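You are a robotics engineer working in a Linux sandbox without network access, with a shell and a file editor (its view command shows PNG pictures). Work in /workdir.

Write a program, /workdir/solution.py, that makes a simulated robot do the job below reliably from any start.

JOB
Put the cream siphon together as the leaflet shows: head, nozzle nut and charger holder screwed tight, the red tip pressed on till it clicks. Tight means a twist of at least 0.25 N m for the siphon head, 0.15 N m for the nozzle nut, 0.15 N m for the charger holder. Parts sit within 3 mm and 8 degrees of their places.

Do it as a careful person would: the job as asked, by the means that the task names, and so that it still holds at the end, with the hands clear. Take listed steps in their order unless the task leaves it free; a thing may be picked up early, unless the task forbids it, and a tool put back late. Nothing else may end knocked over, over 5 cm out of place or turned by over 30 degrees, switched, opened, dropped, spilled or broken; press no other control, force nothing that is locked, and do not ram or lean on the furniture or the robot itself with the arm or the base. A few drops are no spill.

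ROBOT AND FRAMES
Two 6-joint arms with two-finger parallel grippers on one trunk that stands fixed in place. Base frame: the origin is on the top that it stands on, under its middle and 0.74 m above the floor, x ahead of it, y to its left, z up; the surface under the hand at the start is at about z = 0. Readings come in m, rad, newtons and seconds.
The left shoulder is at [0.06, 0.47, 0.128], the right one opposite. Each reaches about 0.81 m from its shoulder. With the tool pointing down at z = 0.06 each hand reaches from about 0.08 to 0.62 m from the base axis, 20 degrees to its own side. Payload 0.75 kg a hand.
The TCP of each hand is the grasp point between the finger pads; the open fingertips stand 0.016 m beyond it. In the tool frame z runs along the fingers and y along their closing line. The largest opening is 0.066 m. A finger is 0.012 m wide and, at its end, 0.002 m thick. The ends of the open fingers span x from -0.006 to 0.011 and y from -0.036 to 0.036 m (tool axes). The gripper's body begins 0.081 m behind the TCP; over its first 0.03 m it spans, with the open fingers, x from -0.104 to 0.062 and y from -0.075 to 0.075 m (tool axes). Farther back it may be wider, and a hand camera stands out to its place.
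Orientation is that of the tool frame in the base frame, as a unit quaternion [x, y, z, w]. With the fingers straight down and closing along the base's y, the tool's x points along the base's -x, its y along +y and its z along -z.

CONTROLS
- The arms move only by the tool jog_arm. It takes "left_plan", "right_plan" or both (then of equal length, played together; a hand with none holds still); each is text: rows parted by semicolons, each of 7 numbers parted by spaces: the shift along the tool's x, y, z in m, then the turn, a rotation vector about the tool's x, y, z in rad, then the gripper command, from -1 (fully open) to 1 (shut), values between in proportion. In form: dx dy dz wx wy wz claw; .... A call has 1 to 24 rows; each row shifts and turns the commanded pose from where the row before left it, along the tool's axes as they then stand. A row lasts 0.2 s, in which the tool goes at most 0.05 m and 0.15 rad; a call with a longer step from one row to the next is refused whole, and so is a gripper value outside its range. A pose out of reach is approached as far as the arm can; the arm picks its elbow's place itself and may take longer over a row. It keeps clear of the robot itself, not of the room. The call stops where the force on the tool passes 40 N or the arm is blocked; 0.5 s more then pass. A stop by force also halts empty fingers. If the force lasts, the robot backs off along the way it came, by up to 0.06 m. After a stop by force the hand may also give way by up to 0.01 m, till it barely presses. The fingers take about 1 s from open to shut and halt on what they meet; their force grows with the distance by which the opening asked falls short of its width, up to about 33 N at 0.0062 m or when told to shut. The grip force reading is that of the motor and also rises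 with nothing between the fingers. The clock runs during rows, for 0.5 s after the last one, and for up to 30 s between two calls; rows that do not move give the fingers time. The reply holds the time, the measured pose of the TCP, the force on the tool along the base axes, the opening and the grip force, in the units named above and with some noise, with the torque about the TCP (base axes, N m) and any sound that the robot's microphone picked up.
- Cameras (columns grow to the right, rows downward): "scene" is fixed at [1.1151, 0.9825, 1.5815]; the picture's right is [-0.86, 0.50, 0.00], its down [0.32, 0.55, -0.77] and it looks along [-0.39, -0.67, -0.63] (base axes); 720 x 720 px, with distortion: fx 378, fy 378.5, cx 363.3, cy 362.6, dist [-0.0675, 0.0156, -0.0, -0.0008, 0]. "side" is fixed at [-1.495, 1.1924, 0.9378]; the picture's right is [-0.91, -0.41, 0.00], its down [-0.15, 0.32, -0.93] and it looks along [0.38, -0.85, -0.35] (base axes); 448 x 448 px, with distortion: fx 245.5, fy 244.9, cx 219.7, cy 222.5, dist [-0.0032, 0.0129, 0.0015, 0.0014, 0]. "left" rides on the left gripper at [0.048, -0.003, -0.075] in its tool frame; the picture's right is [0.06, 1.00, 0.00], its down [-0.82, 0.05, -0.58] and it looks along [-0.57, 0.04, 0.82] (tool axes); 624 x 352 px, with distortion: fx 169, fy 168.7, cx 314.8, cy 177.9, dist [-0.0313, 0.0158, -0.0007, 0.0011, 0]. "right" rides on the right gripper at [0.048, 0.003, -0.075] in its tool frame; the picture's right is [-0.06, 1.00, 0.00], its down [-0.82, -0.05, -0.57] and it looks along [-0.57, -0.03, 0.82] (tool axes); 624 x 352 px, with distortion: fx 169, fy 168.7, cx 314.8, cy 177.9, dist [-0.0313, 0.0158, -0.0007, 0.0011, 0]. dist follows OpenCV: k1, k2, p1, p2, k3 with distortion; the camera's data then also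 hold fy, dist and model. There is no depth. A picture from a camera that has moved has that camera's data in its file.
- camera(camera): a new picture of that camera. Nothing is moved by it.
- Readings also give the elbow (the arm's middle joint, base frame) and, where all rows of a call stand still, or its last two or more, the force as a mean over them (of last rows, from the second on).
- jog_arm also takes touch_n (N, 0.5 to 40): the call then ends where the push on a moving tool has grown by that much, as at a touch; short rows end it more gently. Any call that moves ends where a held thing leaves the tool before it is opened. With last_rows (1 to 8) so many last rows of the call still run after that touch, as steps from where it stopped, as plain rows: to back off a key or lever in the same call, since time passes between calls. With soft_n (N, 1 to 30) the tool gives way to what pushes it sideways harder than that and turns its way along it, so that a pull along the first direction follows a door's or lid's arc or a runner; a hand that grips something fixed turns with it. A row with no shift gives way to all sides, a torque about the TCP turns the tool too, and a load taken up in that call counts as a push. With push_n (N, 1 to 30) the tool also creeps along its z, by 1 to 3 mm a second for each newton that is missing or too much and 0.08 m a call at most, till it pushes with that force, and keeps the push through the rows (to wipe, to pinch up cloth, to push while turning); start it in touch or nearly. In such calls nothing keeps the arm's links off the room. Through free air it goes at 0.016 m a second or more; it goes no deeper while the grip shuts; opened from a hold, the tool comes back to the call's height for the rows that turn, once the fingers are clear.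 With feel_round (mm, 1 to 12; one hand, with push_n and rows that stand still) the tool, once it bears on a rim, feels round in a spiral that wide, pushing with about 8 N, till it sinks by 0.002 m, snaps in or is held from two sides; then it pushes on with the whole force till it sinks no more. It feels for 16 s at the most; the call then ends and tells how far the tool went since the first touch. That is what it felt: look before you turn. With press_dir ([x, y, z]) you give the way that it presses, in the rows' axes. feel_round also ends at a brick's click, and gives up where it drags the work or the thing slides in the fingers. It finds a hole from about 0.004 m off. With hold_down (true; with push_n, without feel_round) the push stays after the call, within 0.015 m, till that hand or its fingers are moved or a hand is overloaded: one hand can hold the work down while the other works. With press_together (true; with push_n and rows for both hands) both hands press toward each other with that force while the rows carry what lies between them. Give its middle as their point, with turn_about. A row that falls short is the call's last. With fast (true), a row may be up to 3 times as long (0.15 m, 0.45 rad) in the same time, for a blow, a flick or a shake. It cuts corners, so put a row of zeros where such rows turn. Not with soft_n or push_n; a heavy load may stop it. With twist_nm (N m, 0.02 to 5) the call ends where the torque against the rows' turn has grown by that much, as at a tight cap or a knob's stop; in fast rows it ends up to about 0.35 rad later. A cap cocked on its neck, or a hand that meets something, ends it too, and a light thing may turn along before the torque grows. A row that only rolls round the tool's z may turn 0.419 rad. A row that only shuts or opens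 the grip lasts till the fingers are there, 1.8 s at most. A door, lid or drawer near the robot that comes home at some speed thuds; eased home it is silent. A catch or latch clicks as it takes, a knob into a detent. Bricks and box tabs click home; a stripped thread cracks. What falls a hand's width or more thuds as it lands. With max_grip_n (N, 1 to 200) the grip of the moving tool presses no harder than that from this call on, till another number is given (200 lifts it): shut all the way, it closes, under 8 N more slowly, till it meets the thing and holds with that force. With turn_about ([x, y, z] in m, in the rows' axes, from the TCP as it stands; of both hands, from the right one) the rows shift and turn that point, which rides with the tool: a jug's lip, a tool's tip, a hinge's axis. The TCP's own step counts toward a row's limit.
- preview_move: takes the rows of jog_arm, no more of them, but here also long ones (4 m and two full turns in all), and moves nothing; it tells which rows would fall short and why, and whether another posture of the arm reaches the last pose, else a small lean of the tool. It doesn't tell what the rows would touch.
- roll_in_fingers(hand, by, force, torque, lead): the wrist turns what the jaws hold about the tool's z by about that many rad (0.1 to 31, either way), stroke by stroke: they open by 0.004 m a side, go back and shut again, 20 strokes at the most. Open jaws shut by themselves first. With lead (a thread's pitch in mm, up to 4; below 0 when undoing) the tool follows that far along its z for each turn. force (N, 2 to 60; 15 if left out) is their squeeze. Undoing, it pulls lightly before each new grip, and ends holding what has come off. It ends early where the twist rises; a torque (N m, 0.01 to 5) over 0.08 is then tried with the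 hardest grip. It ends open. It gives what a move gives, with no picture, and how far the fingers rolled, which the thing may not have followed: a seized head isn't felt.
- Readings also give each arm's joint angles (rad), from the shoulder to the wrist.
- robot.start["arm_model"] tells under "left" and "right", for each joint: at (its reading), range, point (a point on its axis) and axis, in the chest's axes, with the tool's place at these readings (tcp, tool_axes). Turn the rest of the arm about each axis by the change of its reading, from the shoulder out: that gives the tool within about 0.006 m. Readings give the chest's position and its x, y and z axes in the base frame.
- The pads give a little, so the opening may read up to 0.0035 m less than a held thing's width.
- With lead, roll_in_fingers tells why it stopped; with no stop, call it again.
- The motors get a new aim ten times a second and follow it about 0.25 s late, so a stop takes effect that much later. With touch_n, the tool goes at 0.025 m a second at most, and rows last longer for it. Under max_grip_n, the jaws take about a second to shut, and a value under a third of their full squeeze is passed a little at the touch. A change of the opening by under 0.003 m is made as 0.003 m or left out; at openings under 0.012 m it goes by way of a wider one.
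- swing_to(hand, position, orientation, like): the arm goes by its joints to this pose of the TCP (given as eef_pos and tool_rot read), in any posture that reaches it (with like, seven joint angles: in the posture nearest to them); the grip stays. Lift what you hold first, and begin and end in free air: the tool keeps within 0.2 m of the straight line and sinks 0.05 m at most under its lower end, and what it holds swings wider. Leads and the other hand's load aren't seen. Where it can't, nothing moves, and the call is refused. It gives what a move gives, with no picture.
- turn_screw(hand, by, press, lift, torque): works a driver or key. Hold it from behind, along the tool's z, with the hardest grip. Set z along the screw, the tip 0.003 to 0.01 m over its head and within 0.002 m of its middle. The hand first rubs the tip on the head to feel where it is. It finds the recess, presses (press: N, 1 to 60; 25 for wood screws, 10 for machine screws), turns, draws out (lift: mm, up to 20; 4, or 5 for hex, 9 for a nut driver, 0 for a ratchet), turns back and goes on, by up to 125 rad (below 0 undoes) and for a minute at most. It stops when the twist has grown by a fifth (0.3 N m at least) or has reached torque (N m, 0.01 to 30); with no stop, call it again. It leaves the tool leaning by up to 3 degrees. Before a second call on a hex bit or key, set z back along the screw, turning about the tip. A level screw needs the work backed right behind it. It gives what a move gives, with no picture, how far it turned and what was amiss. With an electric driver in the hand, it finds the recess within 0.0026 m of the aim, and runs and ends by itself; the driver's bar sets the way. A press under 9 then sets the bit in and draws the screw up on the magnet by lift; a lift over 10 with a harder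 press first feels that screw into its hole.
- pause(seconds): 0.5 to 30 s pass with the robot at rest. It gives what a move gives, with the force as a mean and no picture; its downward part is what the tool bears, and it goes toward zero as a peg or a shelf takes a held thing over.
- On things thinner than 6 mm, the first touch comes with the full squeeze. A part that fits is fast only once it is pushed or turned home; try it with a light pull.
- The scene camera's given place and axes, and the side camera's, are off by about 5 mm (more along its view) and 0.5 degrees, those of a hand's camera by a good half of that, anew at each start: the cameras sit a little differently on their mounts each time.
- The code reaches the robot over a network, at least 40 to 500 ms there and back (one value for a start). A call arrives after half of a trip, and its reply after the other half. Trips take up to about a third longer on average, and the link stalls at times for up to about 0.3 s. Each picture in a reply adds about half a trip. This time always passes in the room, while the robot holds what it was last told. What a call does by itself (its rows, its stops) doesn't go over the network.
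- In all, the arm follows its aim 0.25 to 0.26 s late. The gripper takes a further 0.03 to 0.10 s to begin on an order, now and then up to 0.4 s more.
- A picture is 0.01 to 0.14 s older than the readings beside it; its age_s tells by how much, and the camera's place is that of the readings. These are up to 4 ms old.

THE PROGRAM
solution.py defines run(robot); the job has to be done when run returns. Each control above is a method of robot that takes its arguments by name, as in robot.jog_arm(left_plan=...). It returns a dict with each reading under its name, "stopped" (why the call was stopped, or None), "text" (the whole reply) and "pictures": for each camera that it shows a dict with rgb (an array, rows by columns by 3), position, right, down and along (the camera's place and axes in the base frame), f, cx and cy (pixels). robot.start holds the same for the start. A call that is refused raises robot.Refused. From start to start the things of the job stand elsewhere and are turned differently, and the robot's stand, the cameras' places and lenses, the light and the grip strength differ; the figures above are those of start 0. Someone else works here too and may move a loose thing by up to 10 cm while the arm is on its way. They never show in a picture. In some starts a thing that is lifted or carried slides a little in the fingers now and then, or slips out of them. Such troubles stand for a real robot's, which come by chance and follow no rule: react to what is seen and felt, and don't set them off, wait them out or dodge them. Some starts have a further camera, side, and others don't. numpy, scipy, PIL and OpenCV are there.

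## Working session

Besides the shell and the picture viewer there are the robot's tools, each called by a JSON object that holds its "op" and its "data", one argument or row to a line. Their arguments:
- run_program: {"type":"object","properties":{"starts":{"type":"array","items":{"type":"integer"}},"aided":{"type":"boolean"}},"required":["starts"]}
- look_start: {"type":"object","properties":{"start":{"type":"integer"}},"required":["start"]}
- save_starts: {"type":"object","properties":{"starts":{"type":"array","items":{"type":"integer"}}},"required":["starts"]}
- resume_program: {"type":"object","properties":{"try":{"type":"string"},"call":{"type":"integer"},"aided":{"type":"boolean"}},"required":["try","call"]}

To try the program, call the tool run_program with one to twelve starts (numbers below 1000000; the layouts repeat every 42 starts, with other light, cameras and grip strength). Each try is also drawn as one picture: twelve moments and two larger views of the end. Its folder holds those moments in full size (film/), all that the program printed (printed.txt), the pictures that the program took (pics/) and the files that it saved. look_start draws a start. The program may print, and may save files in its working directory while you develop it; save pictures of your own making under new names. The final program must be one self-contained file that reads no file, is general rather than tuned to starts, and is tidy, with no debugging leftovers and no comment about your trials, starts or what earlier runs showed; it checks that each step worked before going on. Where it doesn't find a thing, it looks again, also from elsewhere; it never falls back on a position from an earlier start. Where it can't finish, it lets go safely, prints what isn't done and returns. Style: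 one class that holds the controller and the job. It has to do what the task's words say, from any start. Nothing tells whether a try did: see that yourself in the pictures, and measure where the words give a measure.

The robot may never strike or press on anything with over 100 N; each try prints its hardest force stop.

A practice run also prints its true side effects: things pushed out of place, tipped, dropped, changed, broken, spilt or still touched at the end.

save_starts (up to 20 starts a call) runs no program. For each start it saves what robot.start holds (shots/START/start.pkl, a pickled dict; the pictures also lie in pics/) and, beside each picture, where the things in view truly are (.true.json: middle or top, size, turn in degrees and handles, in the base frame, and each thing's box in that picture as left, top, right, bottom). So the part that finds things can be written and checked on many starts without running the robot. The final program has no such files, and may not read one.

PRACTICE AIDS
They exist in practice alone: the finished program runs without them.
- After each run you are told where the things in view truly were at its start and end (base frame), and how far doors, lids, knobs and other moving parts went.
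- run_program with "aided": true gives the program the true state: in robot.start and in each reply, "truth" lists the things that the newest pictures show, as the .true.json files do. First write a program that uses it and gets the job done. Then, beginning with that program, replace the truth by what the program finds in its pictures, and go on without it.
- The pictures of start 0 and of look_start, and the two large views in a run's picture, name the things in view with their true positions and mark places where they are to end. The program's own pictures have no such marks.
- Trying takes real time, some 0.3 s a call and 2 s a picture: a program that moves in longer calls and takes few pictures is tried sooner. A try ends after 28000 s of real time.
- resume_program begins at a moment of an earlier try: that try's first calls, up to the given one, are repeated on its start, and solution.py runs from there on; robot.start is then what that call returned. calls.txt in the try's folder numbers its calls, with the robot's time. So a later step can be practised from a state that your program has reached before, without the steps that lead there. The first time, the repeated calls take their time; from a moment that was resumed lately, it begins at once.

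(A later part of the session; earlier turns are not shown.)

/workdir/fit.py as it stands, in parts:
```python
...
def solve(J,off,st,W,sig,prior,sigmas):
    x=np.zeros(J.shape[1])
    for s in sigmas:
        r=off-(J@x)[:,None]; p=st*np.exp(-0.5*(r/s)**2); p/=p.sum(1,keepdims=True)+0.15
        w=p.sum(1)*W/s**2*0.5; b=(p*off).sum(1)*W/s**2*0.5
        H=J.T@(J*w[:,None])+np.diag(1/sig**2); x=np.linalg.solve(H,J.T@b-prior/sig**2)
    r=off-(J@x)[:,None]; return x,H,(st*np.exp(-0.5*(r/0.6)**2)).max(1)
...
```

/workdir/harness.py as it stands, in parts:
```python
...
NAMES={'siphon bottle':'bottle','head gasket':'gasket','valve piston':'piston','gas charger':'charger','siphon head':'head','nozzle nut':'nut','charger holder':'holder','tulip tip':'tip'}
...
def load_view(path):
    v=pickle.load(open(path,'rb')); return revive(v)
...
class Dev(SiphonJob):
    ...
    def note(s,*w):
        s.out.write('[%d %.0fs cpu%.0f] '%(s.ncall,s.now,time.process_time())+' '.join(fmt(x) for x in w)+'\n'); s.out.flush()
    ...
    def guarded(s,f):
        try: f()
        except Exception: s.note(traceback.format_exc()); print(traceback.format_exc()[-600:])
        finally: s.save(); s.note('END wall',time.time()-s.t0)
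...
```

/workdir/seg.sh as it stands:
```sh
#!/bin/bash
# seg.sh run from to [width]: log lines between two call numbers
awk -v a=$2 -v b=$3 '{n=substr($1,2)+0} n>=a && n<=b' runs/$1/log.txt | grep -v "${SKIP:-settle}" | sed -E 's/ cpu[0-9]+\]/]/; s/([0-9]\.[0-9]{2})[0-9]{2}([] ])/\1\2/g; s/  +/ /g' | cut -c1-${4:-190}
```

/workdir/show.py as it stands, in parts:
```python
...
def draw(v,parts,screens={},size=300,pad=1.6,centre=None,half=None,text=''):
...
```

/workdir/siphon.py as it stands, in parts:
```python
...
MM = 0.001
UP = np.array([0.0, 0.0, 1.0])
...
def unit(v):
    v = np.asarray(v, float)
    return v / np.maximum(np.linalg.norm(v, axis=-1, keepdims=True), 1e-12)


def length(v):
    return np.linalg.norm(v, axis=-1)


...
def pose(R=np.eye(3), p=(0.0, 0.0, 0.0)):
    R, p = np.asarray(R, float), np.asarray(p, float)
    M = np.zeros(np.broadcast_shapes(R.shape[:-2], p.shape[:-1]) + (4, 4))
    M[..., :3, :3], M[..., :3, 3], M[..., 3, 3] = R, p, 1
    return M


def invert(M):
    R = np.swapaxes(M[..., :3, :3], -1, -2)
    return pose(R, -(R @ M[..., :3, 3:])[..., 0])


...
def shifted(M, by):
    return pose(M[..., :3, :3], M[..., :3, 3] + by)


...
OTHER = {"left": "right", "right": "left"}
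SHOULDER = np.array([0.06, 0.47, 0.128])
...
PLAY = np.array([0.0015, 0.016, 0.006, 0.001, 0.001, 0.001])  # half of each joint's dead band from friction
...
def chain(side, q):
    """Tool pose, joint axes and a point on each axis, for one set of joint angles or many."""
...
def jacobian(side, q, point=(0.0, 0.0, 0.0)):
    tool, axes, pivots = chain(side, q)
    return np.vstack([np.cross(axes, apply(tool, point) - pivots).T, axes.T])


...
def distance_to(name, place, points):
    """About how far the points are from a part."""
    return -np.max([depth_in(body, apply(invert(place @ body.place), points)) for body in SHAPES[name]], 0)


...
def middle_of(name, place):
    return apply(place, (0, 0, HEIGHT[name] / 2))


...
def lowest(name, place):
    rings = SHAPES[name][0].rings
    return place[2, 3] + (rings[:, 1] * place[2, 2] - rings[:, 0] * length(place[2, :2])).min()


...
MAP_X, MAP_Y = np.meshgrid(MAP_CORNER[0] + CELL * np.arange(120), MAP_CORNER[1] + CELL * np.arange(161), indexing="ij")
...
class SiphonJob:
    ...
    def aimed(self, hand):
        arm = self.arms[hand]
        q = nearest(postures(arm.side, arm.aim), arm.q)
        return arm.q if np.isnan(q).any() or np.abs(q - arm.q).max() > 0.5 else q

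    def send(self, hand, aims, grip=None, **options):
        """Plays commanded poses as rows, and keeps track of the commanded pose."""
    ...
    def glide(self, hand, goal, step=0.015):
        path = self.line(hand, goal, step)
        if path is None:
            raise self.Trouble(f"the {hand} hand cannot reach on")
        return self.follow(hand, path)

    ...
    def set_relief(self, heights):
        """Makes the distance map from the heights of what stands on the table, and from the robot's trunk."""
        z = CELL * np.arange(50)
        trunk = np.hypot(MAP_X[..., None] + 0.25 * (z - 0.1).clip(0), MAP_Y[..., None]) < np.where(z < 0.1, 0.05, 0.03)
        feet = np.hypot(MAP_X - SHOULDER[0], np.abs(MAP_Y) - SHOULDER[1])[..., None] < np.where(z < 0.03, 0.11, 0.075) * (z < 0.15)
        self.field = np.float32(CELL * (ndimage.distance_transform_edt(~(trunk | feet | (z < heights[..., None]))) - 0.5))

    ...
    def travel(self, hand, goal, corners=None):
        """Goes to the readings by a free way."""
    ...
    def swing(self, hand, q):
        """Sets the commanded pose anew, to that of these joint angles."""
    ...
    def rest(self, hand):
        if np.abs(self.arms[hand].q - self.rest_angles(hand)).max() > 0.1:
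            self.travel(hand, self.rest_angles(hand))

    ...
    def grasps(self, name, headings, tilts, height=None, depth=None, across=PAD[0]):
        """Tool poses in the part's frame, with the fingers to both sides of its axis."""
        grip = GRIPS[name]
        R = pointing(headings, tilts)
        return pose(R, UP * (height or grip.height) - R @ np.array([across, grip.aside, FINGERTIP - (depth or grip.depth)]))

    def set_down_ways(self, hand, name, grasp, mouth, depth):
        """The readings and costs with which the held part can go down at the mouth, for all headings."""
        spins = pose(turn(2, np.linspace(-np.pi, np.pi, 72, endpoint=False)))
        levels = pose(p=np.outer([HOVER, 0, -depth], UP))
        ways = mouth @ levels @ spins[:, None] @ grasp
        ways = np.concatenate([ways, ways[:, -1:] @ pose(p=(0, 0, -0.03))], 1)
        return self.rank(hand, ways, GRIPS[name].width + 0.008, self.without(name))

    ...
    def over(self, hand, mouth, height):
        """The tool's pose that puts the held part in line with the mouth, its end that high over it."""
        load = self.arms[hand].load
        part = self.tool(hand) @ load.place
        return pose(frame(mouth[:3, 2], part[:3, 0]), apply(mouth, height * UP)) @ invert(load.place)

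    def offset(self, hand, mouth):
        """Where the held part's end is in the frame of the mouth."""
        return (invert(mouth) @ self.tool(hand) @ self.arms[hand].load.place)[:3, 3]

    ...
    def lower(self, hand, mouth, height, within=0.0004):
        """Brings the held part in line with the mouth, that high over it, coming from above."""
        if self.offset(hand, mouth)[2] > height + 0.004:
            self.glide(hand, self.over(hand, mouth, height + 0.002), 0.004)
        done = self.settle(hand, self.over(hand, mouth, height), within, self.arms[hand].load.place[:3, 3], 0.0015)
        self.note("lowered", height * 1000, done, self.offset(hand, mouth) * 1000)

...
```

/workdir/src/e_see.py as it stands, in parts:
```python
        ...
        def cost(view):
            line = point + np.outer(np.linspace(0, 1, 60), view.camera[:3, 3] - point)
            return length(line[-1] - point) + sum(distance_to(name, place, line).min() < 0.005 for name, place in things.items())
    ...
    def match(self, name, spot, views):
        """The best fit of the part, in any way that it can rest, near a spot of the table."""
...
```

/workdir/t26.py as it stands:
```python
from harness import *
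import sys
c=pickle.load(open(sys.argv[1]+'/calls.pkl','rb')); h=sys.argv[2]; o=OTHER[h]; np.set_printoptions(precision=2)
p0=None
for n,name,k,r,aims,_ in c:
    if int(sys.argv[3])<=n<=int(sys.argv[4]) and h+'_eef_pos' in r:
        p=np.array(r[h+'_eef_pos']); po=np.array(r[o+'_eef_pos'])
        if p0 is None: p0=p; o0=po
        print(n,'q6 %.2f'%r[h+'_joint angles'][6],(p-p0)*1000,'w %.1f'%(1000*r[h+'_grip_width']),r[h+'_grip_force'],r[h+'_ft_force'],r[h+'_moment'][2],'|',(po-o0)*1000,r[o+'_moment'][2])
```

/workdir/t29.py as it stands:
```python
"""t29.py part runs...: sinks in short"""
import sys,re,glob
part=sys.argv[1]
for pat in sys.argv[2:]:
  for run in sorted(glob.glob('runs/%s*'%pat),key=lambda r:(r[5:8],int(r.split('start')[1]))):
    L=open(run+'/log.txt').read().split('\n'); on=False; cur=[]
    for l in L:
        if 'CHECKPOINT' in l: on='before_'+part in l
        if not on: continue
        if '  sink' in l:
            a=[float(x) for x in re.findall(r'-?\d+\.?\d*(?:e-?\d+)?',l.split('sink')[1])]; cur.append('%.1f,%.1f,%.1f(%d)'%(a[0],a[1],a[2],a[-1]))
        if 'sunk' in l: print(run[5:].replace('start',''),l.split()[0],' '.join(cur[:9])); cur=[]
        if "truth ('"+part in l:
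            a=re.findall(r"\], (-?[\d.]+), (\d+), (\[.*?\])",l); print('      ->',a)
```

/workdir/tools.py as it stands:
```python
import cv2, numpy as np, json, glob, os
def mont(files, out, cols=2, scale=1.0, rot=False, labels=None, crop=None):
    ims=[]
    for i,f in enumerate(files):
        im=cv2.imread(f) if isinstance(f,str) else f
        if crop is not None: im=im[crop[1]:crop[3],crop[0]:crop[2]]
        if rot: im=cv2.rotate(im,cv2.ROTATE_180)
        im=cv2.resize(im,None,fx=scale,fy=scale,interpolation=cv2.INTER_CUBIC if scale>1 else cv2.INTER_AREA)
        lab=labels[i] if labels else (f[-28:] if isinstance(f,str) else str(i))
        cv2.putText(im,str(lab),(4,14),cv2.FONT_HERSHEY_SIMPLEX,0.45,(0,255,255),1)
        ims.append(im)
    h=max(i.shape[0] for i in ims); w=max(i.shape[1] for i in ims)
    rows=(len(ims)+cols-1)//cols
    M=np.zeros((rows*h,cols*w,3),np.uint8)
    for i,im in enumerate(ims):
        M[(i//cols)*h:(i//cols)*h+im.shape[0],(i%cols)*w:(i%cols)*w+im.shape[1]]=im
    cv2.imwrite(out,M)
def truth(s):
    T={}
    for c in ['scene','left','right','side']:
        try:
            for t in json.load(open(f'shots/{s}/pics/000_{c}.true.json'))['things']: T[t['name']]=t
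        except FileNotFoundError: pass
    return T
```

```bash
cd /workdir && echo "--- 13"; ./seg.sh 024_start13 47 75 | grep -v "match\|found\|calib"; ./seg.sh 024_start13 392 450 250; echo "--- 14"; ./seg.sh 024_start14 775 856 230| grep -v "lowered\|offset"
```

```text
--- 13
[47 78s] gap -0.0005786
[47 78s] relief 101
[47 78s] CHECKPOINT before_bottle 47
[52 101s] refit built 0.64 [-0.12 1.55 -0.73] 8.906e-15
[52 101s] spot (np.float64(2.5516067288474007), array([ 0.19, -0.06, 0.01]), 'right', np.float64(1.7262635310935686), np.float64(0.06557040618224788))
[52 101s] grasp bottle right cost 0.38 tilt 0.02 [ 0.81 0.34 1.23 -0.03 1.56 1.61]
[55 105s] refit bottle 0.62 [ 0.80 -1.53 0.36]
[57 106s] refit bottle 0.62 [-0.135 0.183 0.12]
[59 110s] width bottle 0.0475
[60 113s] STOPPED jog_arm stopped in row 6 (right hand): the held thing left the tool; the commanded pose is now the measured one
[60 113s] TROUBLE the bottle slipped out of the right hand
[396 622s] match nut [ 0.16 -0.15 0. ] [(0.55, 0.0), (0.36, 0.1), (0.32, 1.0), (0.3, 0.2)]
[396 622s] grasp nut right cost 3.398 tilt 0.95 [0.86 0.27 1.96 0.57 1.28 0.59]
[400 632s] refit nut 0.51 [-0.06 0.18 -1.20]
[402 633s] refit nut 0.55 [-0.03 0.02 0.12]
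[409 642s] STOPPED jog_arm stopped in row 2 (right hand): the force on the tool passed its limit at 44 N (the readings are from after the stop); the commanded pose is now the measured one
[409 642s] TROUBLE the right arm was stopped on its way
[418 662s] refit built 0.56 [-0.12 1.11 -0.10] -0.09662
[424 680s] refit built 0.53 [ 0.01 -1.52 0.08] 0.1019
[429 695s] fit nut 0.27 [ 0.68 -6.08 -3.52] top 0.58 [-0.05 0.70 0.04] eye [ 1.35 -1.25 0.94] 
[429 695s] inspect nut 0.27 [ 6.43 2.20 -0.57] 0.09016
[429 695s] truth ('nut', [0.165, -0.155, 0.021], 89.0, 90, [0.006, 0.037]) ('bottle', [0.19, -0.057, 0.08], -65.0, 0, [0.01, 0.15])
[435 710s] match nut [ 0.165 -0.15 0. ] [(0.51, 0.1), (0.35, 1.0), (0.35, 0.1), (0.35, 0.1)]
[435 710s] grasp nut right cost 3.228 tilt 1.75 [ 1.42 -0.07 2.25 -0.3 0.78 1.66]
[438 714s] refit nut 0.506 [ 1.69 0.043 -1.21]
[441 717s] refit nut 0.49 [-0.15 0.16 -0.008 ]
[447 724s] STOPPED jog_arm stopped in row 2 (right hand): the force on the tool passed its limit at 45 N (the readings are from after the stop); the commanded pose is now the measured one
[447 724s] TROUBLE the right arm was stopped on its way
--- 14
[775 1401s] sink [ 0.17 -0.15 -2.16] 6.231 16 [-1.2, 4.1, 5.5]
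[776 1402s] sink [ 0.10 -0.07 -2.86] 8.177 16 [-1.1, 2.0, 6.0]
[777 1403s] sink [ 0.02 0.10 -3.40] 10.37 16 [-0.4, -0.6, 7.2]
[778 1404s] sink [-0.12 -0.036 -4.62] 11.53 16 [2.3, -2.3, 6.7]
[779 1405s] sink [-0.22 0.087 -5.32] 12.85 16 [0.2, -2.7, 9.9]
[780 1407s] sink [-0.38 0.24 -5.72] 13.93 16 [-3.1, 1.4, 10.1]
[781 1408s] sunk 5.723
[785 1412s] fit tip 0.56 [ 1.41 1.27 -2.02] top 0.51 [ 0.56 0.38 -0.465 ] eye [ 1.38 -1.05 1.18] first
[785 1412s] inspect tip 0.56 [-0.21 1.43 5.43] 0.08299
[785 1412s] truth ('tip', [0.232, -0.106, 0.222], 73.0, 3, [0.202, 0.241]) ('bottle', [0.222, -0.093, 0.08], 18.0, 0, [0.01, 0.15])
[785 1412s] CHECKPOINT on_tip 785
[786 1417s] hold 0.70 2 [ 1.25 0.41 2.23 -0.04 -1.08 0.01]
[790 1425s] refit built 0.51 [-0.709 -2.40 0.64 ] 0.05589
[793 1429s] refit built 0.52 [-0.09 0.88 0.44] -0.02729
[798 1438s] width bottle 0.0587
[801 1443s] refit built 0.53 [-0.02 1.62 0.45] -0.03711
[804 1446s] refit built 0.51 [0.036 0.04 0.01] -0.0024
[809 1454s] width tip 0.0135
[810 1455s] STOPPED jog_arm stopped in row 2 (right hand): the held thing left the tool; the commanded pose is now the measured one
[810 1455s] TROUBLE the right arm was stopped on its way
[823 1487s] refit built 0.423 [-0.46 -1.20 -0.63] -0.001107
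[829 1507s] refit built 0.55 [ 0.13 1.49 -2.88] -0.004005
[835 1525s] fit tip 0.68 [2.338 0.13 1.30] top 0.59 [-0.18 -0.06 1.26] eye [-1.63 -0.057 1.85] first
[835 1525s] inspect tip 0.68 [1.34 1.74 5.476 ] 0.08403
[835 1525s] truth ('tip', [0.232, -0.106, 0.221], 74.0, 5, [0.201, 0.24]) ('bottle', [0.222, -0.093, 0.08], 17.0, 0, [0.01, 0.15])
[835 1525s] CHECKPOINT on_tip 835
[836 1530s] hold 0.81 2 [ 1.26 0.41 2.23 -0.01 -1.09 0. ]
[839 1537s] refit built 0.49 [ 0.40 -1.48 0.83] 0.05469
[845 1544s] refit built 0.51 [0.029 0.05 1.24] -0.02862
[848 1550s] width bottle 0.0584
[851 1555s] refit built 0.48 [-0.05 0.44 0.46] -0.05286
[853 1557s] refit built 0.48 [ 0.28 -0.30 -0.162 ] -0.003432
[855 1561s] width tip 0
[855 1561s] TROUBLE the right hand missed the tip
```

```bash
cd /workdir && cat > t31.py <<'EOF'
"""t31.py run:n:part[:half] ... crops round a part, overlays of all"""
from show import *
import sys
ims=[]
for a in sys.argv[1:]:
    a=a.split(':'); run=a[0].replace('_','_start')
    for n in a[1].split(','):
        v=load_view('runs/%s/views/%04d.pkl'%(run,int(n))); P=dict(v.places); P.update(getattr(v,'held',{}))
        c=middle_of(a[2],P[a[2]]); half=float(a[3]) if len(a)>3 else 0.04
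        P={k:p for k,p in P.items() if distance_to(k,p,c)<2*half}
        ims.append(draw(v,P,centre=c,half=half,size=int(os.environ.get('SIZE',320)),text='%s %d %s'%(a[0],v.n,v.hand)))
mont(ims,'v/a.png',cols=int(os.environ.get('COLS',5)),labels=['']*99)
EOF
python t31.py 024_13:400,402,438,441:nut:0.05 024_13:57:bottle:0.09 024_14:801,804,851,853:tip; python t26.py runs/024_start13 right 401 410; python t26.py runs/024_start13 right 58 62; python t26.py runs/024_start14 right 805 811; python t26.py runs/024_start14 right 852 856
```

```text
401 q6 0.58 [0. 0. 0.] w 39.0 0.0 [1.2, 0.7, 2.5] 0.06 | [0. 0. 0.] -0.06
403 q6 0.57 [-12.8   2.7 -16.6] w 39.3 1.6 [6.2, -2.3, 13.4] 0.21 | [0. 0. 0.] -0.03
404 q6 0.57 [-12.8   2.7 -16.7] w 39.3 1.6 [5.4, -2.2, 16.4] 0.22 | [0. 0. 0.] -0.03
405 q6 0.57 [-12.9   2.8 -16.7] w 39.5 1.9 [9.0, -4.5, 25.2] 0.26 | [0. 0. 0.] -0.05
406 q6 0.57 [-13.    2.8 -16.6] w 39.5 1.9 [10.7, -4.9, 28.6] 0.35 | [0. 0. 0.] -0.04
407 q6 0.57 [-13.    2.9 -16.6] w 39.5 2.2 [11.0, -7.7, 33.0] 0.3 | [ 0.   0.  -0.1] -0.05
408 q6 0.57 [-13.2   3.1 -16.6] w 39.7 3.1 [12.7, -7.6, 34.7] 0.34 | [ 0.   0.  -0.1] -0.07
409 q6 0.57 [-13.2   2.7 -16.3] w 39.1 1.2 [0.3, -2.0, 5.4] 0.02 | [0.  0.2 0. ] 0.01
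410 q6 0.61 [14.7 -4.7 20.7] w 39.0 0.1 [-0.4, 0.9, -4.8] -0.05 | [0.  0.1 0. ] 0.0
58 q6 1.62 [0. 0. 0.] w 65.9 0.1 [3.9, 4.8, 2.5] 0.03 | [0. 0. 0.] 0.03
59 q6 1.62 [-0.4 -0.3 -0.4] w 47.5 32.9 [1.7, 2.2, 0.7] -0.04 | [0. 0. 0.] -0.01
60 q6 1.62 [ 1.1 -0.6 35.3] w 0.0 25.9 [0.5, -0.4, -0.2] 0.0 | [0.  0.1 0.1] -0.04
61 q6 1.62 [ 0.8 -0.8 35.2] w 12.0 0.0 [-2.0, -2.1, -1.4] -0.01 | [0.  0.1 0.1] 0.01
62 q6 1.62 [ 0.3  0.  83.1] w 12.0 0.0 [-5.9, -7.0, -5.3] -0.01 | [0.  0.1 0.1] 0.01
805 q6 -0.45 [0. 0. 0.] w 28.7 0.0 [4.2, 8.0, 3.6] 0.0 | [0. 0. 0.] -0.05
806 q6 -0.44 [-1.8 -4.  -0.5] w 28.7 0.1 [3.3, 8.1, 3.9] -0.03 | [0. 0. 0.] -0.06
807 q6 -0.44 [-1.3 -4.2 -0.7] w 28.7 0.1 [-0.3, -0.3, -1.4] -0.04 | [0. 0. 0.] -0.02
808 q6 -0.45 [ 0.2 -2.9 -0.4] w 28.7 0.0 [0.3, 2.3, -0.7] 0.01 | [0. 0. 0.] -0.02
809 q6 -0.45 [ 0.3 -3.   0.4] w 13.5 33.1 [-0.3, 0.9, 1.1] -0.05 | [-0.3 -0.1  0. ] -0.05
810 q6 -0.45 [-0.6 -3.1  3.6] w 0.0 25.8 [0.6, 1.1, 5.6] 0.05 | [0.3 0.  0.1] -0.13
811 q6 -0.45 [-0.6 -3.1  3.6] w 11.9 0.1 [0.4, 0.6, -0.3] 0.0 | [0.2 0.  0.1] -0.07
852 q6 -0.45 [0. 0. 0.] w 28.1 0.0 [4.8, 8.6, 3.8] -0.03 | [0. 0. 0.] 0.04
854 q6 -0.44 [ -0.5  -1.3 -21.7] w 28.1 0.0 [3.9, 8.8, 4.2] -0.01 | [0. 0. 0.] 0.02
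855 q6 -0.43 [ -1.3  -2.5 -18.9] w 0.0 25.2 [3.4, 6.9, 3.8] -0.04 | [ 0.1 -0.1  0. ] -0.05
856 q6 -0.43 [ -1.5  -2.4 -19.7] w 11.9 0.0 [2.0, 6.8, 4.4] -0.02 | [ 0.2 -0.1  0. ] 0.02
```

View /workdir/v/a.png

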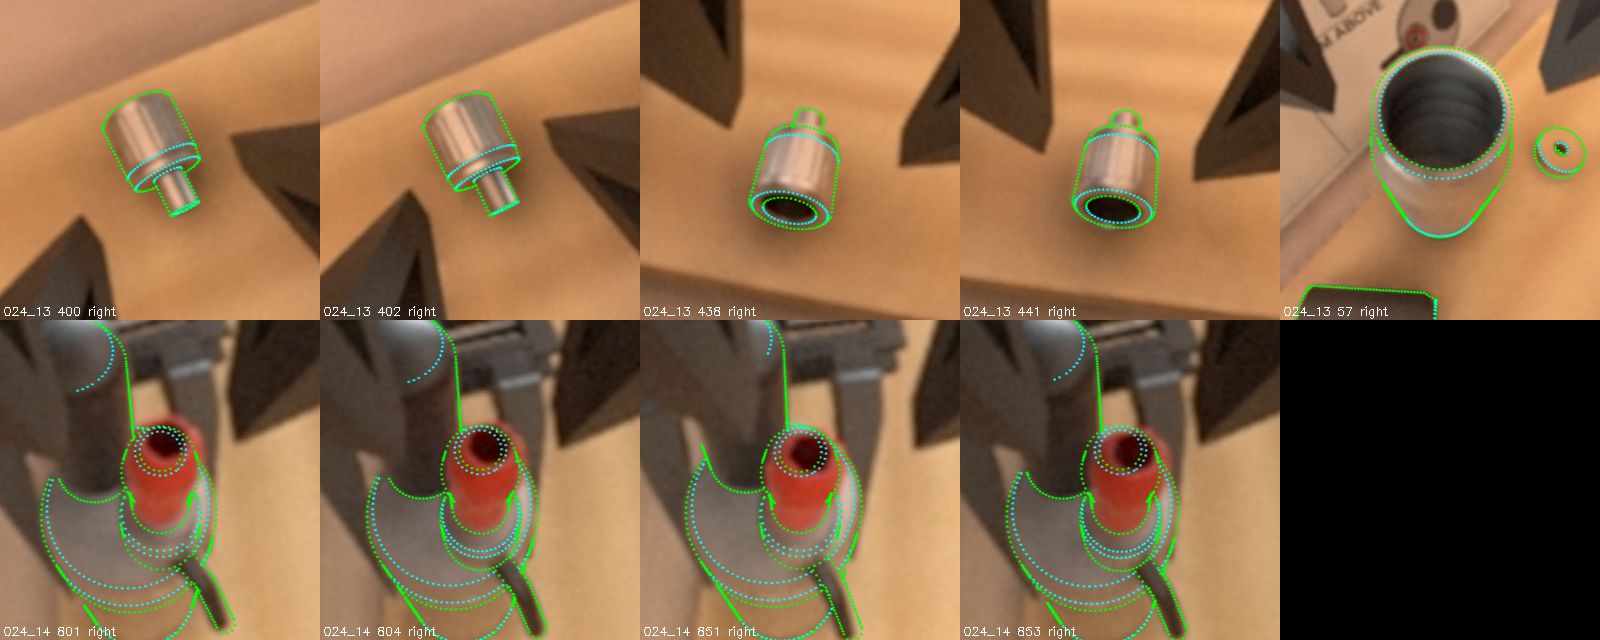

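```bash
cd /workdir && for d in runs/024_start* runs/022_start*; do echo -n "${d:5} "; grep -h "width tip\|  press\|snap" $d/log.txt | tail -n +2| python -c "
import sys,re
o=[]
for l in sys.stdin:
    a=re.findall(r'-?\d+\.?\d*(?:e-?\d+)?',l.split('] ',1)[1])
    o.append('SNAP' if 'snap' in l else 'W%.1f'%(float(a[0])*1000) if 'width' in l else '%.1f(%d)'%(float(a[2]),float(a[3])))
print(' '.join(o))"; done; cat > t32.py <<'EOF'
"""z of parts as estimated vs truth: after locate, after refits"""
from show import *
import sys,re
for run in sorted(glob.glob('runs/%s_start*'%sys.argv[1])):
    L=open(run+'/log.txt').read().split('\n'); out=[]
    for i,l in enumerate(L):
        m=re.match(r'\[(\d+) .*\] grasp (\w+) (\w+)',l)
        if not m: continue
        name=m[2]; R=[x for x in L[i:i+22] if 'refit '+name in x][:2]
        if len(R)<2: continue
        v=pickle.load(open(run+'/views/%04d.pkl'%int(re.match(r'\[(\d+)',R[0])[1]),'rb'))
        t=v.truth[[a for a,b in NAMES.items() if b==name][0]]; P=v.places[name]
        dz=sum(float(re.findall(r'-?\d+\.?\d*(?:e-?\d+)?',x)[-1]) for x in R)
        low=lowest(name,P)*1000; base=0 if t['foot_top_z'][0]<0.004 else 10
        out.append('%s%s %.1f%+.1f'%(name[:3],m[3][0].upper(),low-base,dz))
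    print(run[5:],' | '.join(out[:9]))
EOF
python t32.py 024
```

```text
024_start1 W15.3 0.1(5) -0.3(11) -1.0(17) -1.1(15) -1.4(16) SNAP -4.6(18) -5.5(27)
024_start10 W15.3 0.0(5) -0.0(5) -0.3(5) -1.4(10) -1.5(14) SNAP -5.8(17) -5.7(18) -5.8(22)
024_start11 
024_start12 W15.0 0.1(5) -0.7(11) -1.5(16) SNAP -4.8(13) -5.6(18) -5.7(27)
024_start13 
024_start14 W13.5 W0.0 W12.5 W0.0 W14.9 -0.0(4) 0.1(8) 0.3(4) 0.3(10) 0.2(15) -0.6(19) SNAP -2.7(18) -3.5(31)
024_start15 W15.5 0.0(6) -0.4(11) -0.4(5) -0.8(11) -1.2(18) -2.1(14) -2.3(19) SNAP -6.3(17) -6.4(23) -6.4(32)
024_start5 
024_start6 W15.0 0.0(7) -0.1(9) -0.3(3) -0.4(8) -1.5(8) -2.2(17) -3.8(18) SNAP -6.2(23) -6.4(17) -6.6(31)
024_start7 W15.7 0.0(5) -0.7(10) -1.8(11) SNAP -6.0(12) -6.0(12) -6.2(21)
024_start8 
024_start9 W15.6 0.2(7) 0.2(4) -1.3(6) -2.0(17) -3.7(14) SNAP -5.2(18) -6.3(23) -6.2(21)
022_start1 
022_start2 W15.2 -0.1(5) -0.1(9) -0.7(11) -0.9(17) -1.7(22) -2.2(17) -2.2(15) -2.2(15) -2.2(17) SNAP -6.1(24)
022_start3 W15.4 -0.3(5) -0.1(9) -0.8(13) -1.0(13) -3.2(17) -3.5(16) SNAP -5.1(18)
022_start4 W15.3 0.0(7) -0.1(2) -0.6(11) -3.8(17) SNAP -4.2(16)
024_start1 botL 1.6+0.9 | gasL -0.5-0.4 | heaL 0.2-0.2 | pisL 0.4-0.5 | nutL 2.2-1.7 | chaR 3.9-0.1 | holR 1.7+0.1 | tipL 0.7-0.2
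024_start10 botR 1.0+0.5 | gasR 0.3-0.3 | heaL 1.8+0.1 | pisL -1.6-0.5 | nutL -3.1+0.5 | chaR 1.5-0.6 | holL -3.6+2.5 | holR -0.2+0.7 | tipR 1.5+0.1
024_start11 botR 0.0+0.7 | gasL 0.1-0.1 | gasR 140.2-1.2
024_start12 botR 0.5+0.1 | gasR -0.1+0.3 | heaL 0.7-0.9 | pisR -0.8-0.6 | nutR 1.0-2.9 | chaR 0.2-1.0 | holR 0.1-1.1 | tipR -1.1+0.3
024_start13 botR -0.3+0.5 | botR -0.6-0.1 | gasR -0.9+1.4 | heaL 0.5+1.2 | pisR -1.9-0.9 | nutR 0.1-1.1 | nutR -1.6-1.2 | nutR -0.9-0.1 | nutR 0.3-1.4
024_start14 botR 0.0+0.2 | gasL -1.3-0.0 | gasR 137.5-0.4 | heaL -1.3-0.1 | pisL -0.3-0.5 | nutL -1.0+0.3 | chaL -1.1+0.6 | holR -11.0+3.4 | tipL 0.2-0.2
024_start15 botR 2.5-0.5 | gasR 0.3+0.5 | heaL 0.7-0.2 | pisR -0.1+0.4 | nutL 0.4-2.1 | chaR 1.2-0.8 | holR 1.2+0.6 | tipL 0.5+0.2
024_start5 botR -1.4+1.3 | gasL 1.4+0.4 | heaL 1.2+0.1 | pisL 1.1+0.7 | nutR -1.7-3.0 | chaL -1.7+1.3
024_start6 botR -0.5+0.9 | gasR -0.3+1.1 | heaL -0.3-0.2 | pisL -1.1-0.3 | nutR 0.2-1.0 | chaR -0.4-0.0 | holR 0.2-0.4 | tipL -0.3+0.2
024_start7 botR 0.3-0.4 | gasR -0.9-0.7 | heaL 0.3+0.0 | pisL -1.1-0.3 | pisR 2.3-0.9 | nutL 0.4-1.3 | chaR 0.0+0.4 | holR 0.5-1.4 | tipL -0.9-0.3
024_start8 botL -0.3+0.4 | gasL -0.9+1.0 | heaR 1.1+0.2 | pisR -1.5-0.5
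024_start9 botL 0.6+0.2 | gasL 0.6+0.2 | heaL 0.6+0.6 | pisL 0.3-0.7 | nutR 1.1-1.9 | chaR 1.0+0.4 | holR -0.1+0.9 | tipR 0.8-0.7
```

```bash
cd /workdir && echo "--- 10"; ./seg.sh 024_start10 600 640 200| grep -v "lowered"; python t29.py holder 024 | cut -c1-200; echo "--- 6"; ./seg.sh 024_start6 630 720 | grep -v "refit built\|truth\|found" | grep "holder\|TROUB"; echo --- 5;  ./seg.sh 024_start5 755 890 | grep "match holder\|grasp\|refit holder"
```

```text
--- 10
[604 951s] fit holder 0.53 [ 0.03 -0.23 0.30] top 0.58 [-0.384 -0.65 -0.13] eye [-0.73 1.45 -1.20] first
[604 951s] offset [-0.29 -0.67 3.88] [-0.00 0.01]
[611 958s] fit holder 0.53 [-0.12 0.59 -0.78] top 0.57 [ 0.79 1.44 -1.10] eye [-0.09 2.815 -2.23] first
[611 958s] offset [0.05 1.835 4.55] [ 0.01 -0.02]
[615 962s] fit holder 0.54 [-0.00 -0.49 0.55] top 0.55 [ 0.66 -1.00 0.139 ] eye [ 0.46 1.92 -1.98] first
[615 962s] offset [-0.26 0.65 4.85] [0.00 0.011 ]
[621 968s] fit holder 0.53 [ 0.02 -0.07 0.05] top 0.54 [-0.16 0.24 -0.08] eye [ 0.24 2.21 -2.065 ] first
[621 968s] offset [-0.23 0.66 4.72] [0.009 0.00]
[630 980s] sink [0.61 0.56 4.55] 2.657 10.01 [-0.1, -1.9, 8.1]
[631 981s] sink [ 0.73 -0.25 4.72] 5.926 10.01 [-0.7, 1.6, 10.3]
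[632 982s] sink [0.67 0.03 4.635 ] 8.784 10.01 [-0.7, 3.7, 9.9]
[633 983s] sink [-0.47 0.27 4.40] 11.43 10.01 [-1.9, 6.6, 10.2]
[634 984s] sunk -4.402
[637 985s] fit holder 0.51 [-0.24 0.48 0.31] top 0.564 [0.57 0.33 0.86] eye [ 0.915 2.33 -1.93] first
[637 985s] offset [ 0.96 -0.00 4.25] [-0.00 -0.00]
024_1 [654 0.9,-0.0,1.8(2) -0.6,0.0,-1.9(2) -0.1,-0.1,-3.4(1) -0.6,0.4,-7.1(2) -0.1,-0.3,-10.6(2) 0.4,-0.7,-13.6(3) -0.3,0.7,-16.4(3) 0.4,0.6,-19.0(2) 0.3,0.7,-22.3(3)
      -> [('-142.0', '0', '[0.167, 0.24]'), ('-124.0', '0', '[0.0, 0.14]')]
      -> [('5.0', '90', '[-0.002, 0.029]'), ('-160.0', '0', '[0.01, 0.15]')]
      -> [('5.0', '90', '[-0.002, 0.029]'), ('-160.0', '0', '[0.01, 0.15]')]
      -> [('5.0', '90', '[-0.002, 0.029]'), ('-160.0', '0', '[0.01, 0.15]')]
      -> [('5.0', '90', '[-0.002, 0.029]'), ('-160.0', '0', '[0.01, 0.15]')]
      -> [('5.0', '90', '[-0.002, 0.029]'), ('-160.0', '0', '[0.01, 0.15]')]
      -> [('5.0', '90', '[-0.002, 0.029]'), ('-160.0', '0', '[0.01, 0.15]')]
      -> [('15.0', '89', '[0.006, 0.041]'), ('-71.0', '0', '[0.01, 0.15]')]
      -> [('15.0', '89', '[0.006, 0.041]'), ('-71.0', '0', '[0.01, 0.15]')]
024_6 [766 -0.2,-0.4,0.2(2) 0.5,0.5,-2.3(3) 0.6,0.9,-5.7(3) -0.3,-0.8,-9.2(4) -0.6,0.1,-11.9(3) -0.8,0.6,-14.7(4) 0.3,-1.4,-18.3(2) 0.6,-0.3,-20.4(3) 0.4,0.6,-26.1(4)
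      -> [('-71.0', '0', '[0.177, 0.25]'), ('-71.0', '0', '[0.01, 0.15]')]
024_7 [775 -0.4,0.2,0.6(2) 0.1,0.0,-1.8(2) 0.0,-0.2,-4.4(1) -0.4,-0.0,-8.0(2) 0.3,-0.5,-10.9(2) 0.7,0.4,-13.7(2) -0.6,0.4,-16.4(2) 0.4,0.2,-19.0(2) -0.7,-0.1,-22.6(3)
      -> [('-36.0', '0', '[0.177, 0.25]'), ('100.0', '0', '[0.01, 0.15]')]
024_9 [553 -0.0,-0.2,3.6(3) -0.0,0.0,1.1(3) -0.7,0.4,-1.9(2) -0.6,-0.6,-5.7(2) 1.5,0.3,-8.1(2) 0.3,-0.3,-11.9(2) -0.2,-0.6,-15.0(3) -0.9,-0.5,-17.1(2) -0.1,0.4,-20.4(2)
      -> [('-125.0', '0', '[0.177, 0.25]'), ('-157.0', '0', '[0.01, 0.15]')]
024_10 [634 0.6,0.6,4.6(8) 0.7,-0.3,4.7(10) 0.7,0.0,4.6(9) -0.5,0.3,4.4(10)
024_10 [650 -0.0,-0.2,3.8(10) -0.1,0.3,3.6(11) -0.1,0.3,3.5(12) 0.2,-0.9,3.1(11)
024_10 [658 -0.9,-0.5,3.4(7) -0.2,0.3,3.5(10) -0.0,0.1,3.5(12) 0.1,-0.4,3.4(11)
024_10 [688 -0.0,0.7,3.3(11) -0.0,0.1,3.3(11) 0.0,-0.1,3.2(13) 0.1,-0.4,3.1(14)
024_10 [696 -0.1,-1.1,3.8(9) -0.9,-0.4,3.5(11) -0.9,-0.2,3.5(10) 0.8,0.3,3.6(9)
      -> [('144.0', '89', '[0.006, 0.041]'), ('-80.0', '0', '[0.01, 0.15]')]
024_10 [775 -1.5,0.5,-0.2(4) 1.0,-0.3,-2.4(2) -0.4,-1.5,-5.5(2) 0.7,0.3,-9.2(3) -0.5,0.2,-12.6(3) 0.0,0.1,-15.8(3) 0.2,-0.0,-18.0(2) 0.5,0.2,-20.9(2) -0.6,-0.4,-26.4(3)
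      -> [('-124.0', '0', '[0.177, 0.25]'), ('-80.0', '0', '[0.01, 0.15]')]
024_12 [621 -0.7,0.2,1.2(2) -0.9,0.3,-1.6(3) 0.9,-0.4,-4.8(2) 0.1,0.1,-7.1(2) -0.1,-0.1,-10.7(2) 0.4,-0.2,-13.3(2) 0.1,0.0,-15.1(2) 0.6,0.6,-18.9(2) 0.2,0.6,-21.8(2)
      -> [('-44.0', '0', '[0.177, 0.25]'), ('-155.0', '0', '[0.01, 0.15]')]
024_14 [639 -0.1,0.7,-1.7(2) -0.6,-0.2,-3.8(2) -0.5,-1.7,-7.0(3) -0.3,-1.0,-9.4(3) -0.0,0.5,-12.6(2) 0.5,0.6,-16.3(2) 0.0,-0.4,-19.9(2) -0.5,0.3,-21.5(2) 0.0,0.1,-25.1(2)
      -> [('-68.0', '0', '[0.177, 0.25]'), ('18.0', '0', '[0.01, 0.15]')]
024_15 [642 0.4,-0.1,2.8(3) -0.0,-1.0,-2.8(3) -1.0,-0.0,-5.2(3) 1.1,0.9,-8.3(3) 1.0,0.3,-10.7(3) -1.0,-0.5,-14.2(4) -0.7,0.4,-17.4(3) 0.7,0.1,-20.2(4) -0.1,-0.4,-25.4(3)
      -> [('-89.0', '0', '[0.177, 0.25]'), ('57.0', '0', '[0.01, 0.15]')]
--- 6
[631 990s] CHECKPOINT before_holder 631
[636 1004s] match holder [ 0.332 -0.20 0. ] [(0.79, -0.0), (0.7, 0.0), (0.35, -0.0), (0.7, 0.0)]
[636 1004s] TROUBLE no hand can take the holder and bring it to its place
[650 1045s] fit holder 0.35 [-2.15 -0.61 -0.07 ] top 0.76 [ 0.99 1.06 -0.69] eye [-1.52 2.468 1.06] first
[650 1045s] inspect holder 0.35 [-2.64 2.48 6.62] 0.07118
[656 1060s] match holder [ 0.33 -0.20 0. ] [(0.39, -0.0), (0.76, 0.0), (0.31, -0.0), (0.39, -0.0)]
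[656 1060s] TROUBLE no hand can take the holder and bring it to its place
[701 1145s] match holder [ 0.33 -0.20 0. ] [(0.82, -0.0), (0.82, -0.0), (0.43, 0.0), (0.82, -0.0)]
[713 1182s] fit holder 0.34 [-1.17 2.65 1.50] top 0.67 [-0.615 -0.31 0.46] eye [-1.22 -0.13 0.36] first
[713 1182s] inspect holder 0.34 [2.66 1.27 7.03] 0.09165
[718 1196s] match holder [ 0.33 -0.20 0. ] [(0.61, -0.0), (0.77, 0.0), (0.25, -0.0), (0.55, 0.1)]
[718 1196s] grasp holder right cost 4.977 tilt -1.75 [0.71 0.06 2.07 0.2 0.77 1.99]
--- 5
[763 1133s] match holder [ 0.48 -0.00 0. ] [(0.85, 0.0), (0.35, -0.0), (0.77, 0.1), (0.77, 0.1)]
[783 1187s] match holder [ 0.48 -0.00 0. ] [(0.63, -0.0), (0.79, 0.0), (0.36, -0.1), (0.67, 0.0)]
[830 1274s] match holder [ 0.46 -0.00 0. ] [(0.7, 0.0), (0.7, 0.0), (0.5, 0.3), (0.7, 0.0)]
[850 1327s] match holder [ 0.48 -0.00 0. ] [(0.46, 0.0), (0.72, 0.0), (0.45, 0.1), (0.49, -0.0)]
[869 1379s] match holder [ 0.48 -0.00 0. ] [(0.68, 0.0), (0.68, 0.0), (0.31, 0.3), (0.68, 0.0)]
[886 1426s] grasp holder left cost 1.34 tilt 0.46 [ 0.96 0. 1.48 0.21 1.3 -0.7 ]
[889 1430s] refit holder 0.22 [-2.72 7.23 1.45]
```

```bash
cd /workdir && ./seg.sh 024_start10 575 600 | grep "match\|grasp\|refit h"; ls runs/024_start10/views | awk -F. '$1>575 && $1<605' | tr '\n' ' '; python t31.py 024_10:$(ls runs/024_start10/views | awk -F. '$1>577 && $1<593 {print $1+0}' | head -4| paste -sd,),621:holder:0.06 024_5:761,763,885,886:holder:0.08 024_6:636:holder:0.12 2>&1 | tail -1;  ls runs/024_start5/views | awk -F. '($1>757 && $1<765)||($1>880&&$1<890)' | tr '\n' ' '
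```

```text
[575 913s] refit holder 0.57 [-2.45 0.94 1.62]
[578 916s] refit holder 0.59 [0.64 0.83 0.92]
0578.pkl 0586.pkl 0587.pkl 0588.pkl 0592.pkl 0593.pkl 0603.pkl 0604.pkl FileNotFoundError: [Errno 2] No such file or directory: 'runs/024_start5/views/0885.pkl'
0761.pkl 0763.pkl 0882.pkl 0884.pkl 0886.pkl 0889.pkl 
```

```bash
cd /workdir && ./seg.sh 024_start10 565 576 | grep "match\|grasp"; python t31.py 024_10:$(ls runs/024_start10/views | awk -F. '$1<=578 {print $1+0}' | tail -4| paste -sd,),621:holder:0.06 024_5:761,763,884,886:holder:0.08 024_6:636:holder:0.12 2>&1 | tail -1
```

```text
[571 902s] match holder [0.35 0.01 0. ] [(0.45, -0.1), (0.74, 0.1), (0.28, -0.0), (0.75, 0.1)]
[571 902s] grasp holder left cost 1.961 tilt 1.75 [ 0.91 0.68 1.11 0.27 1.32 -1.42]
```

View /workdir/v/a.png

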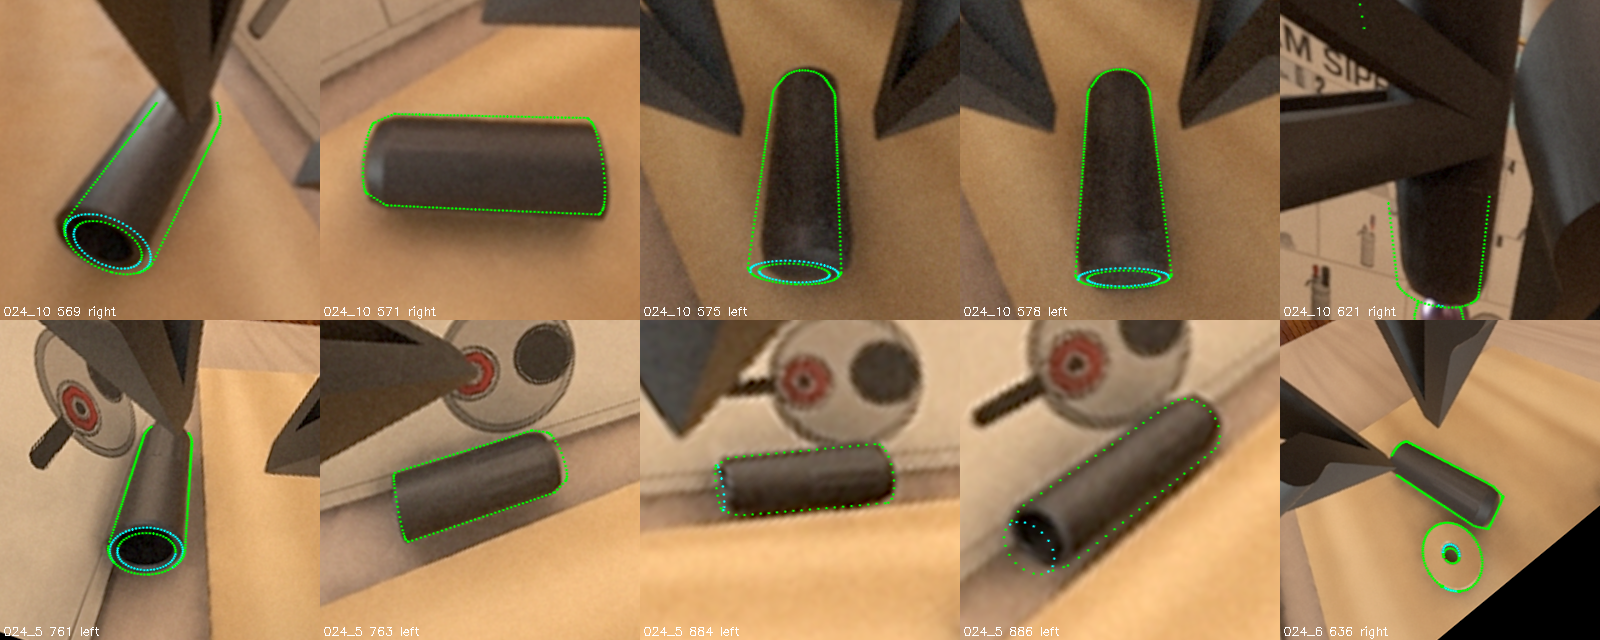

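```bash
cd /workdir && cat > solution.py <<'EOF'
import sys; sys.path.insert(0,'/workdir')
from harness import *
def run(robot):
    j=Dev(robot); j.tag='x'
    seed=int(abs(robot.start['left_eef_pos'][0])*1e4); rnd=np.random.default_rng(seed)
    def job():
        j.set_relief(np.where(MAP_X>0.47,0.27,0.14)); res=[]
        for hand in j.arms: j.rest(hand)
        for trial in range(6):
            hand=['left','right'][trial//3]; arm=j.arms[hand]; j.rest(OTHER[hand])
            tilt=[0,0.7,1.3][trial%3]
            while True:
                mouth=pose(p=(rnd.uniform(0.18,0.27),rnd.uniform(-0.13,0.13),0.2))
                grasp=j.grasps('piston',0.0,tilt); q,cost=j.set_down_ways(hand,'piston',grasp,mouth,0.01)
                if np.isfinite(cost.min()): break
            j.travel(hand,q[cost.argmin(),0]); arm.load=Record(name='piston',place=invert(grasp)); end=arm.load.place[:3,3]
            off=lambda: j.offset(hand,mouth)*1000
            def rec(kind,n0,path):
                res.append((kind,hand,tilt,arm.q.copy(),j.ncall-n0,np.array(path))); j.note('RES',kind,hand,tilt,j.ncall-n0,' '.join('%.1f,%.1f,%.1f'%tuple(p) for p in path)); pickle.dump(res,open('res.pkl','wb'))
            def reset(): j.glide(hand,shifted(j.over(hand,mouth,0.02),np.r_[rnd.normal(0,0.002,2),0]),0.006)
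            # B: settle, then the shoulder alone
            n0=j.ncall; j.lower(hand,mouth,0.004); path=[off()]
            for k in range(8):
                a=j.aimed(hand); a[1]+=0.008; j.send(hand,[chain(arm.side,a)[0]]); path.append(off())
                if path[-1][2]<path[0][2]-6: break
            arm.play[1]=PLAY[1]; rec('B',n0,path); reset()
            # C: dips, then straight on
            n0=j.ncall; j.glide(hand,j.over(hand,mouth,0.004),0.004); path=[off()]
            side=unit(np.cross(UP,mouth[:3,3]-SHOULDER*(1,arm.side,1)))
            for k in range(3):
                miss=(np.array([0,0,4])-path[-1])*MM; goal=shifted(arm.aim,miss)
                j.send(hand,[shifted(goal,z*MM*UP+s*MM*side) for z,s in ((22,3),(22,3),(15,0),(10,0),(6,0),(3,0),(0,0))]); path.append(off())
            rec('Cdips',n0,path); n0=j.ncall; path=path[-1:]
            for k in range(3): j.send(hand,[shifted(arm.aim,-0.003*UP)]); path.append(off())
            rec('C',n0,path)
            # E: the same dip, 6 mm lower
            n0=j.ncall; path=path[:1]; goal=shifted(goal,-0.006*UP)
            j.send(hand,[shifted(goal,z*MM*UP+s*MM*side) for z,s in ((22,3),(22,3),(15,0),(10,0),(6,0),(3,0),(0,0))]); path.append(off()); rec('E',n0,path); reset()
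            # D: by joints through swing_to
            n0=j.ncall; j.glide(hand,j.over(hand,mouth,0.012),0.004); a=j.aimed(hand); j.swing(hand,a); path=[off()]
            for k in range(5):
                if length(path[-1][:2])<0.3: break
                J=jacobian(arm.side,arm.q,end)[:2]; W=np.diag([0.3,0,0.3,1,1,1]); a=a-W@J.T@np.linalg.solve(J@W@J.T,path[-1][:2]*MM); j.swing(hand,a); path.append(off())
            rec('Dset',n0,path); n0=j.ncall; path=path[-1:]
            for k in range(8):
                a[1]+=0.008; j.swing(hand,a); path.append(off())
                if path[-1][2]<path[0][2]-6: break
            rec('D',n0,path); reset(); arm.load=None
    j.guarded(job)
EOF
```

```text
(no output)
```

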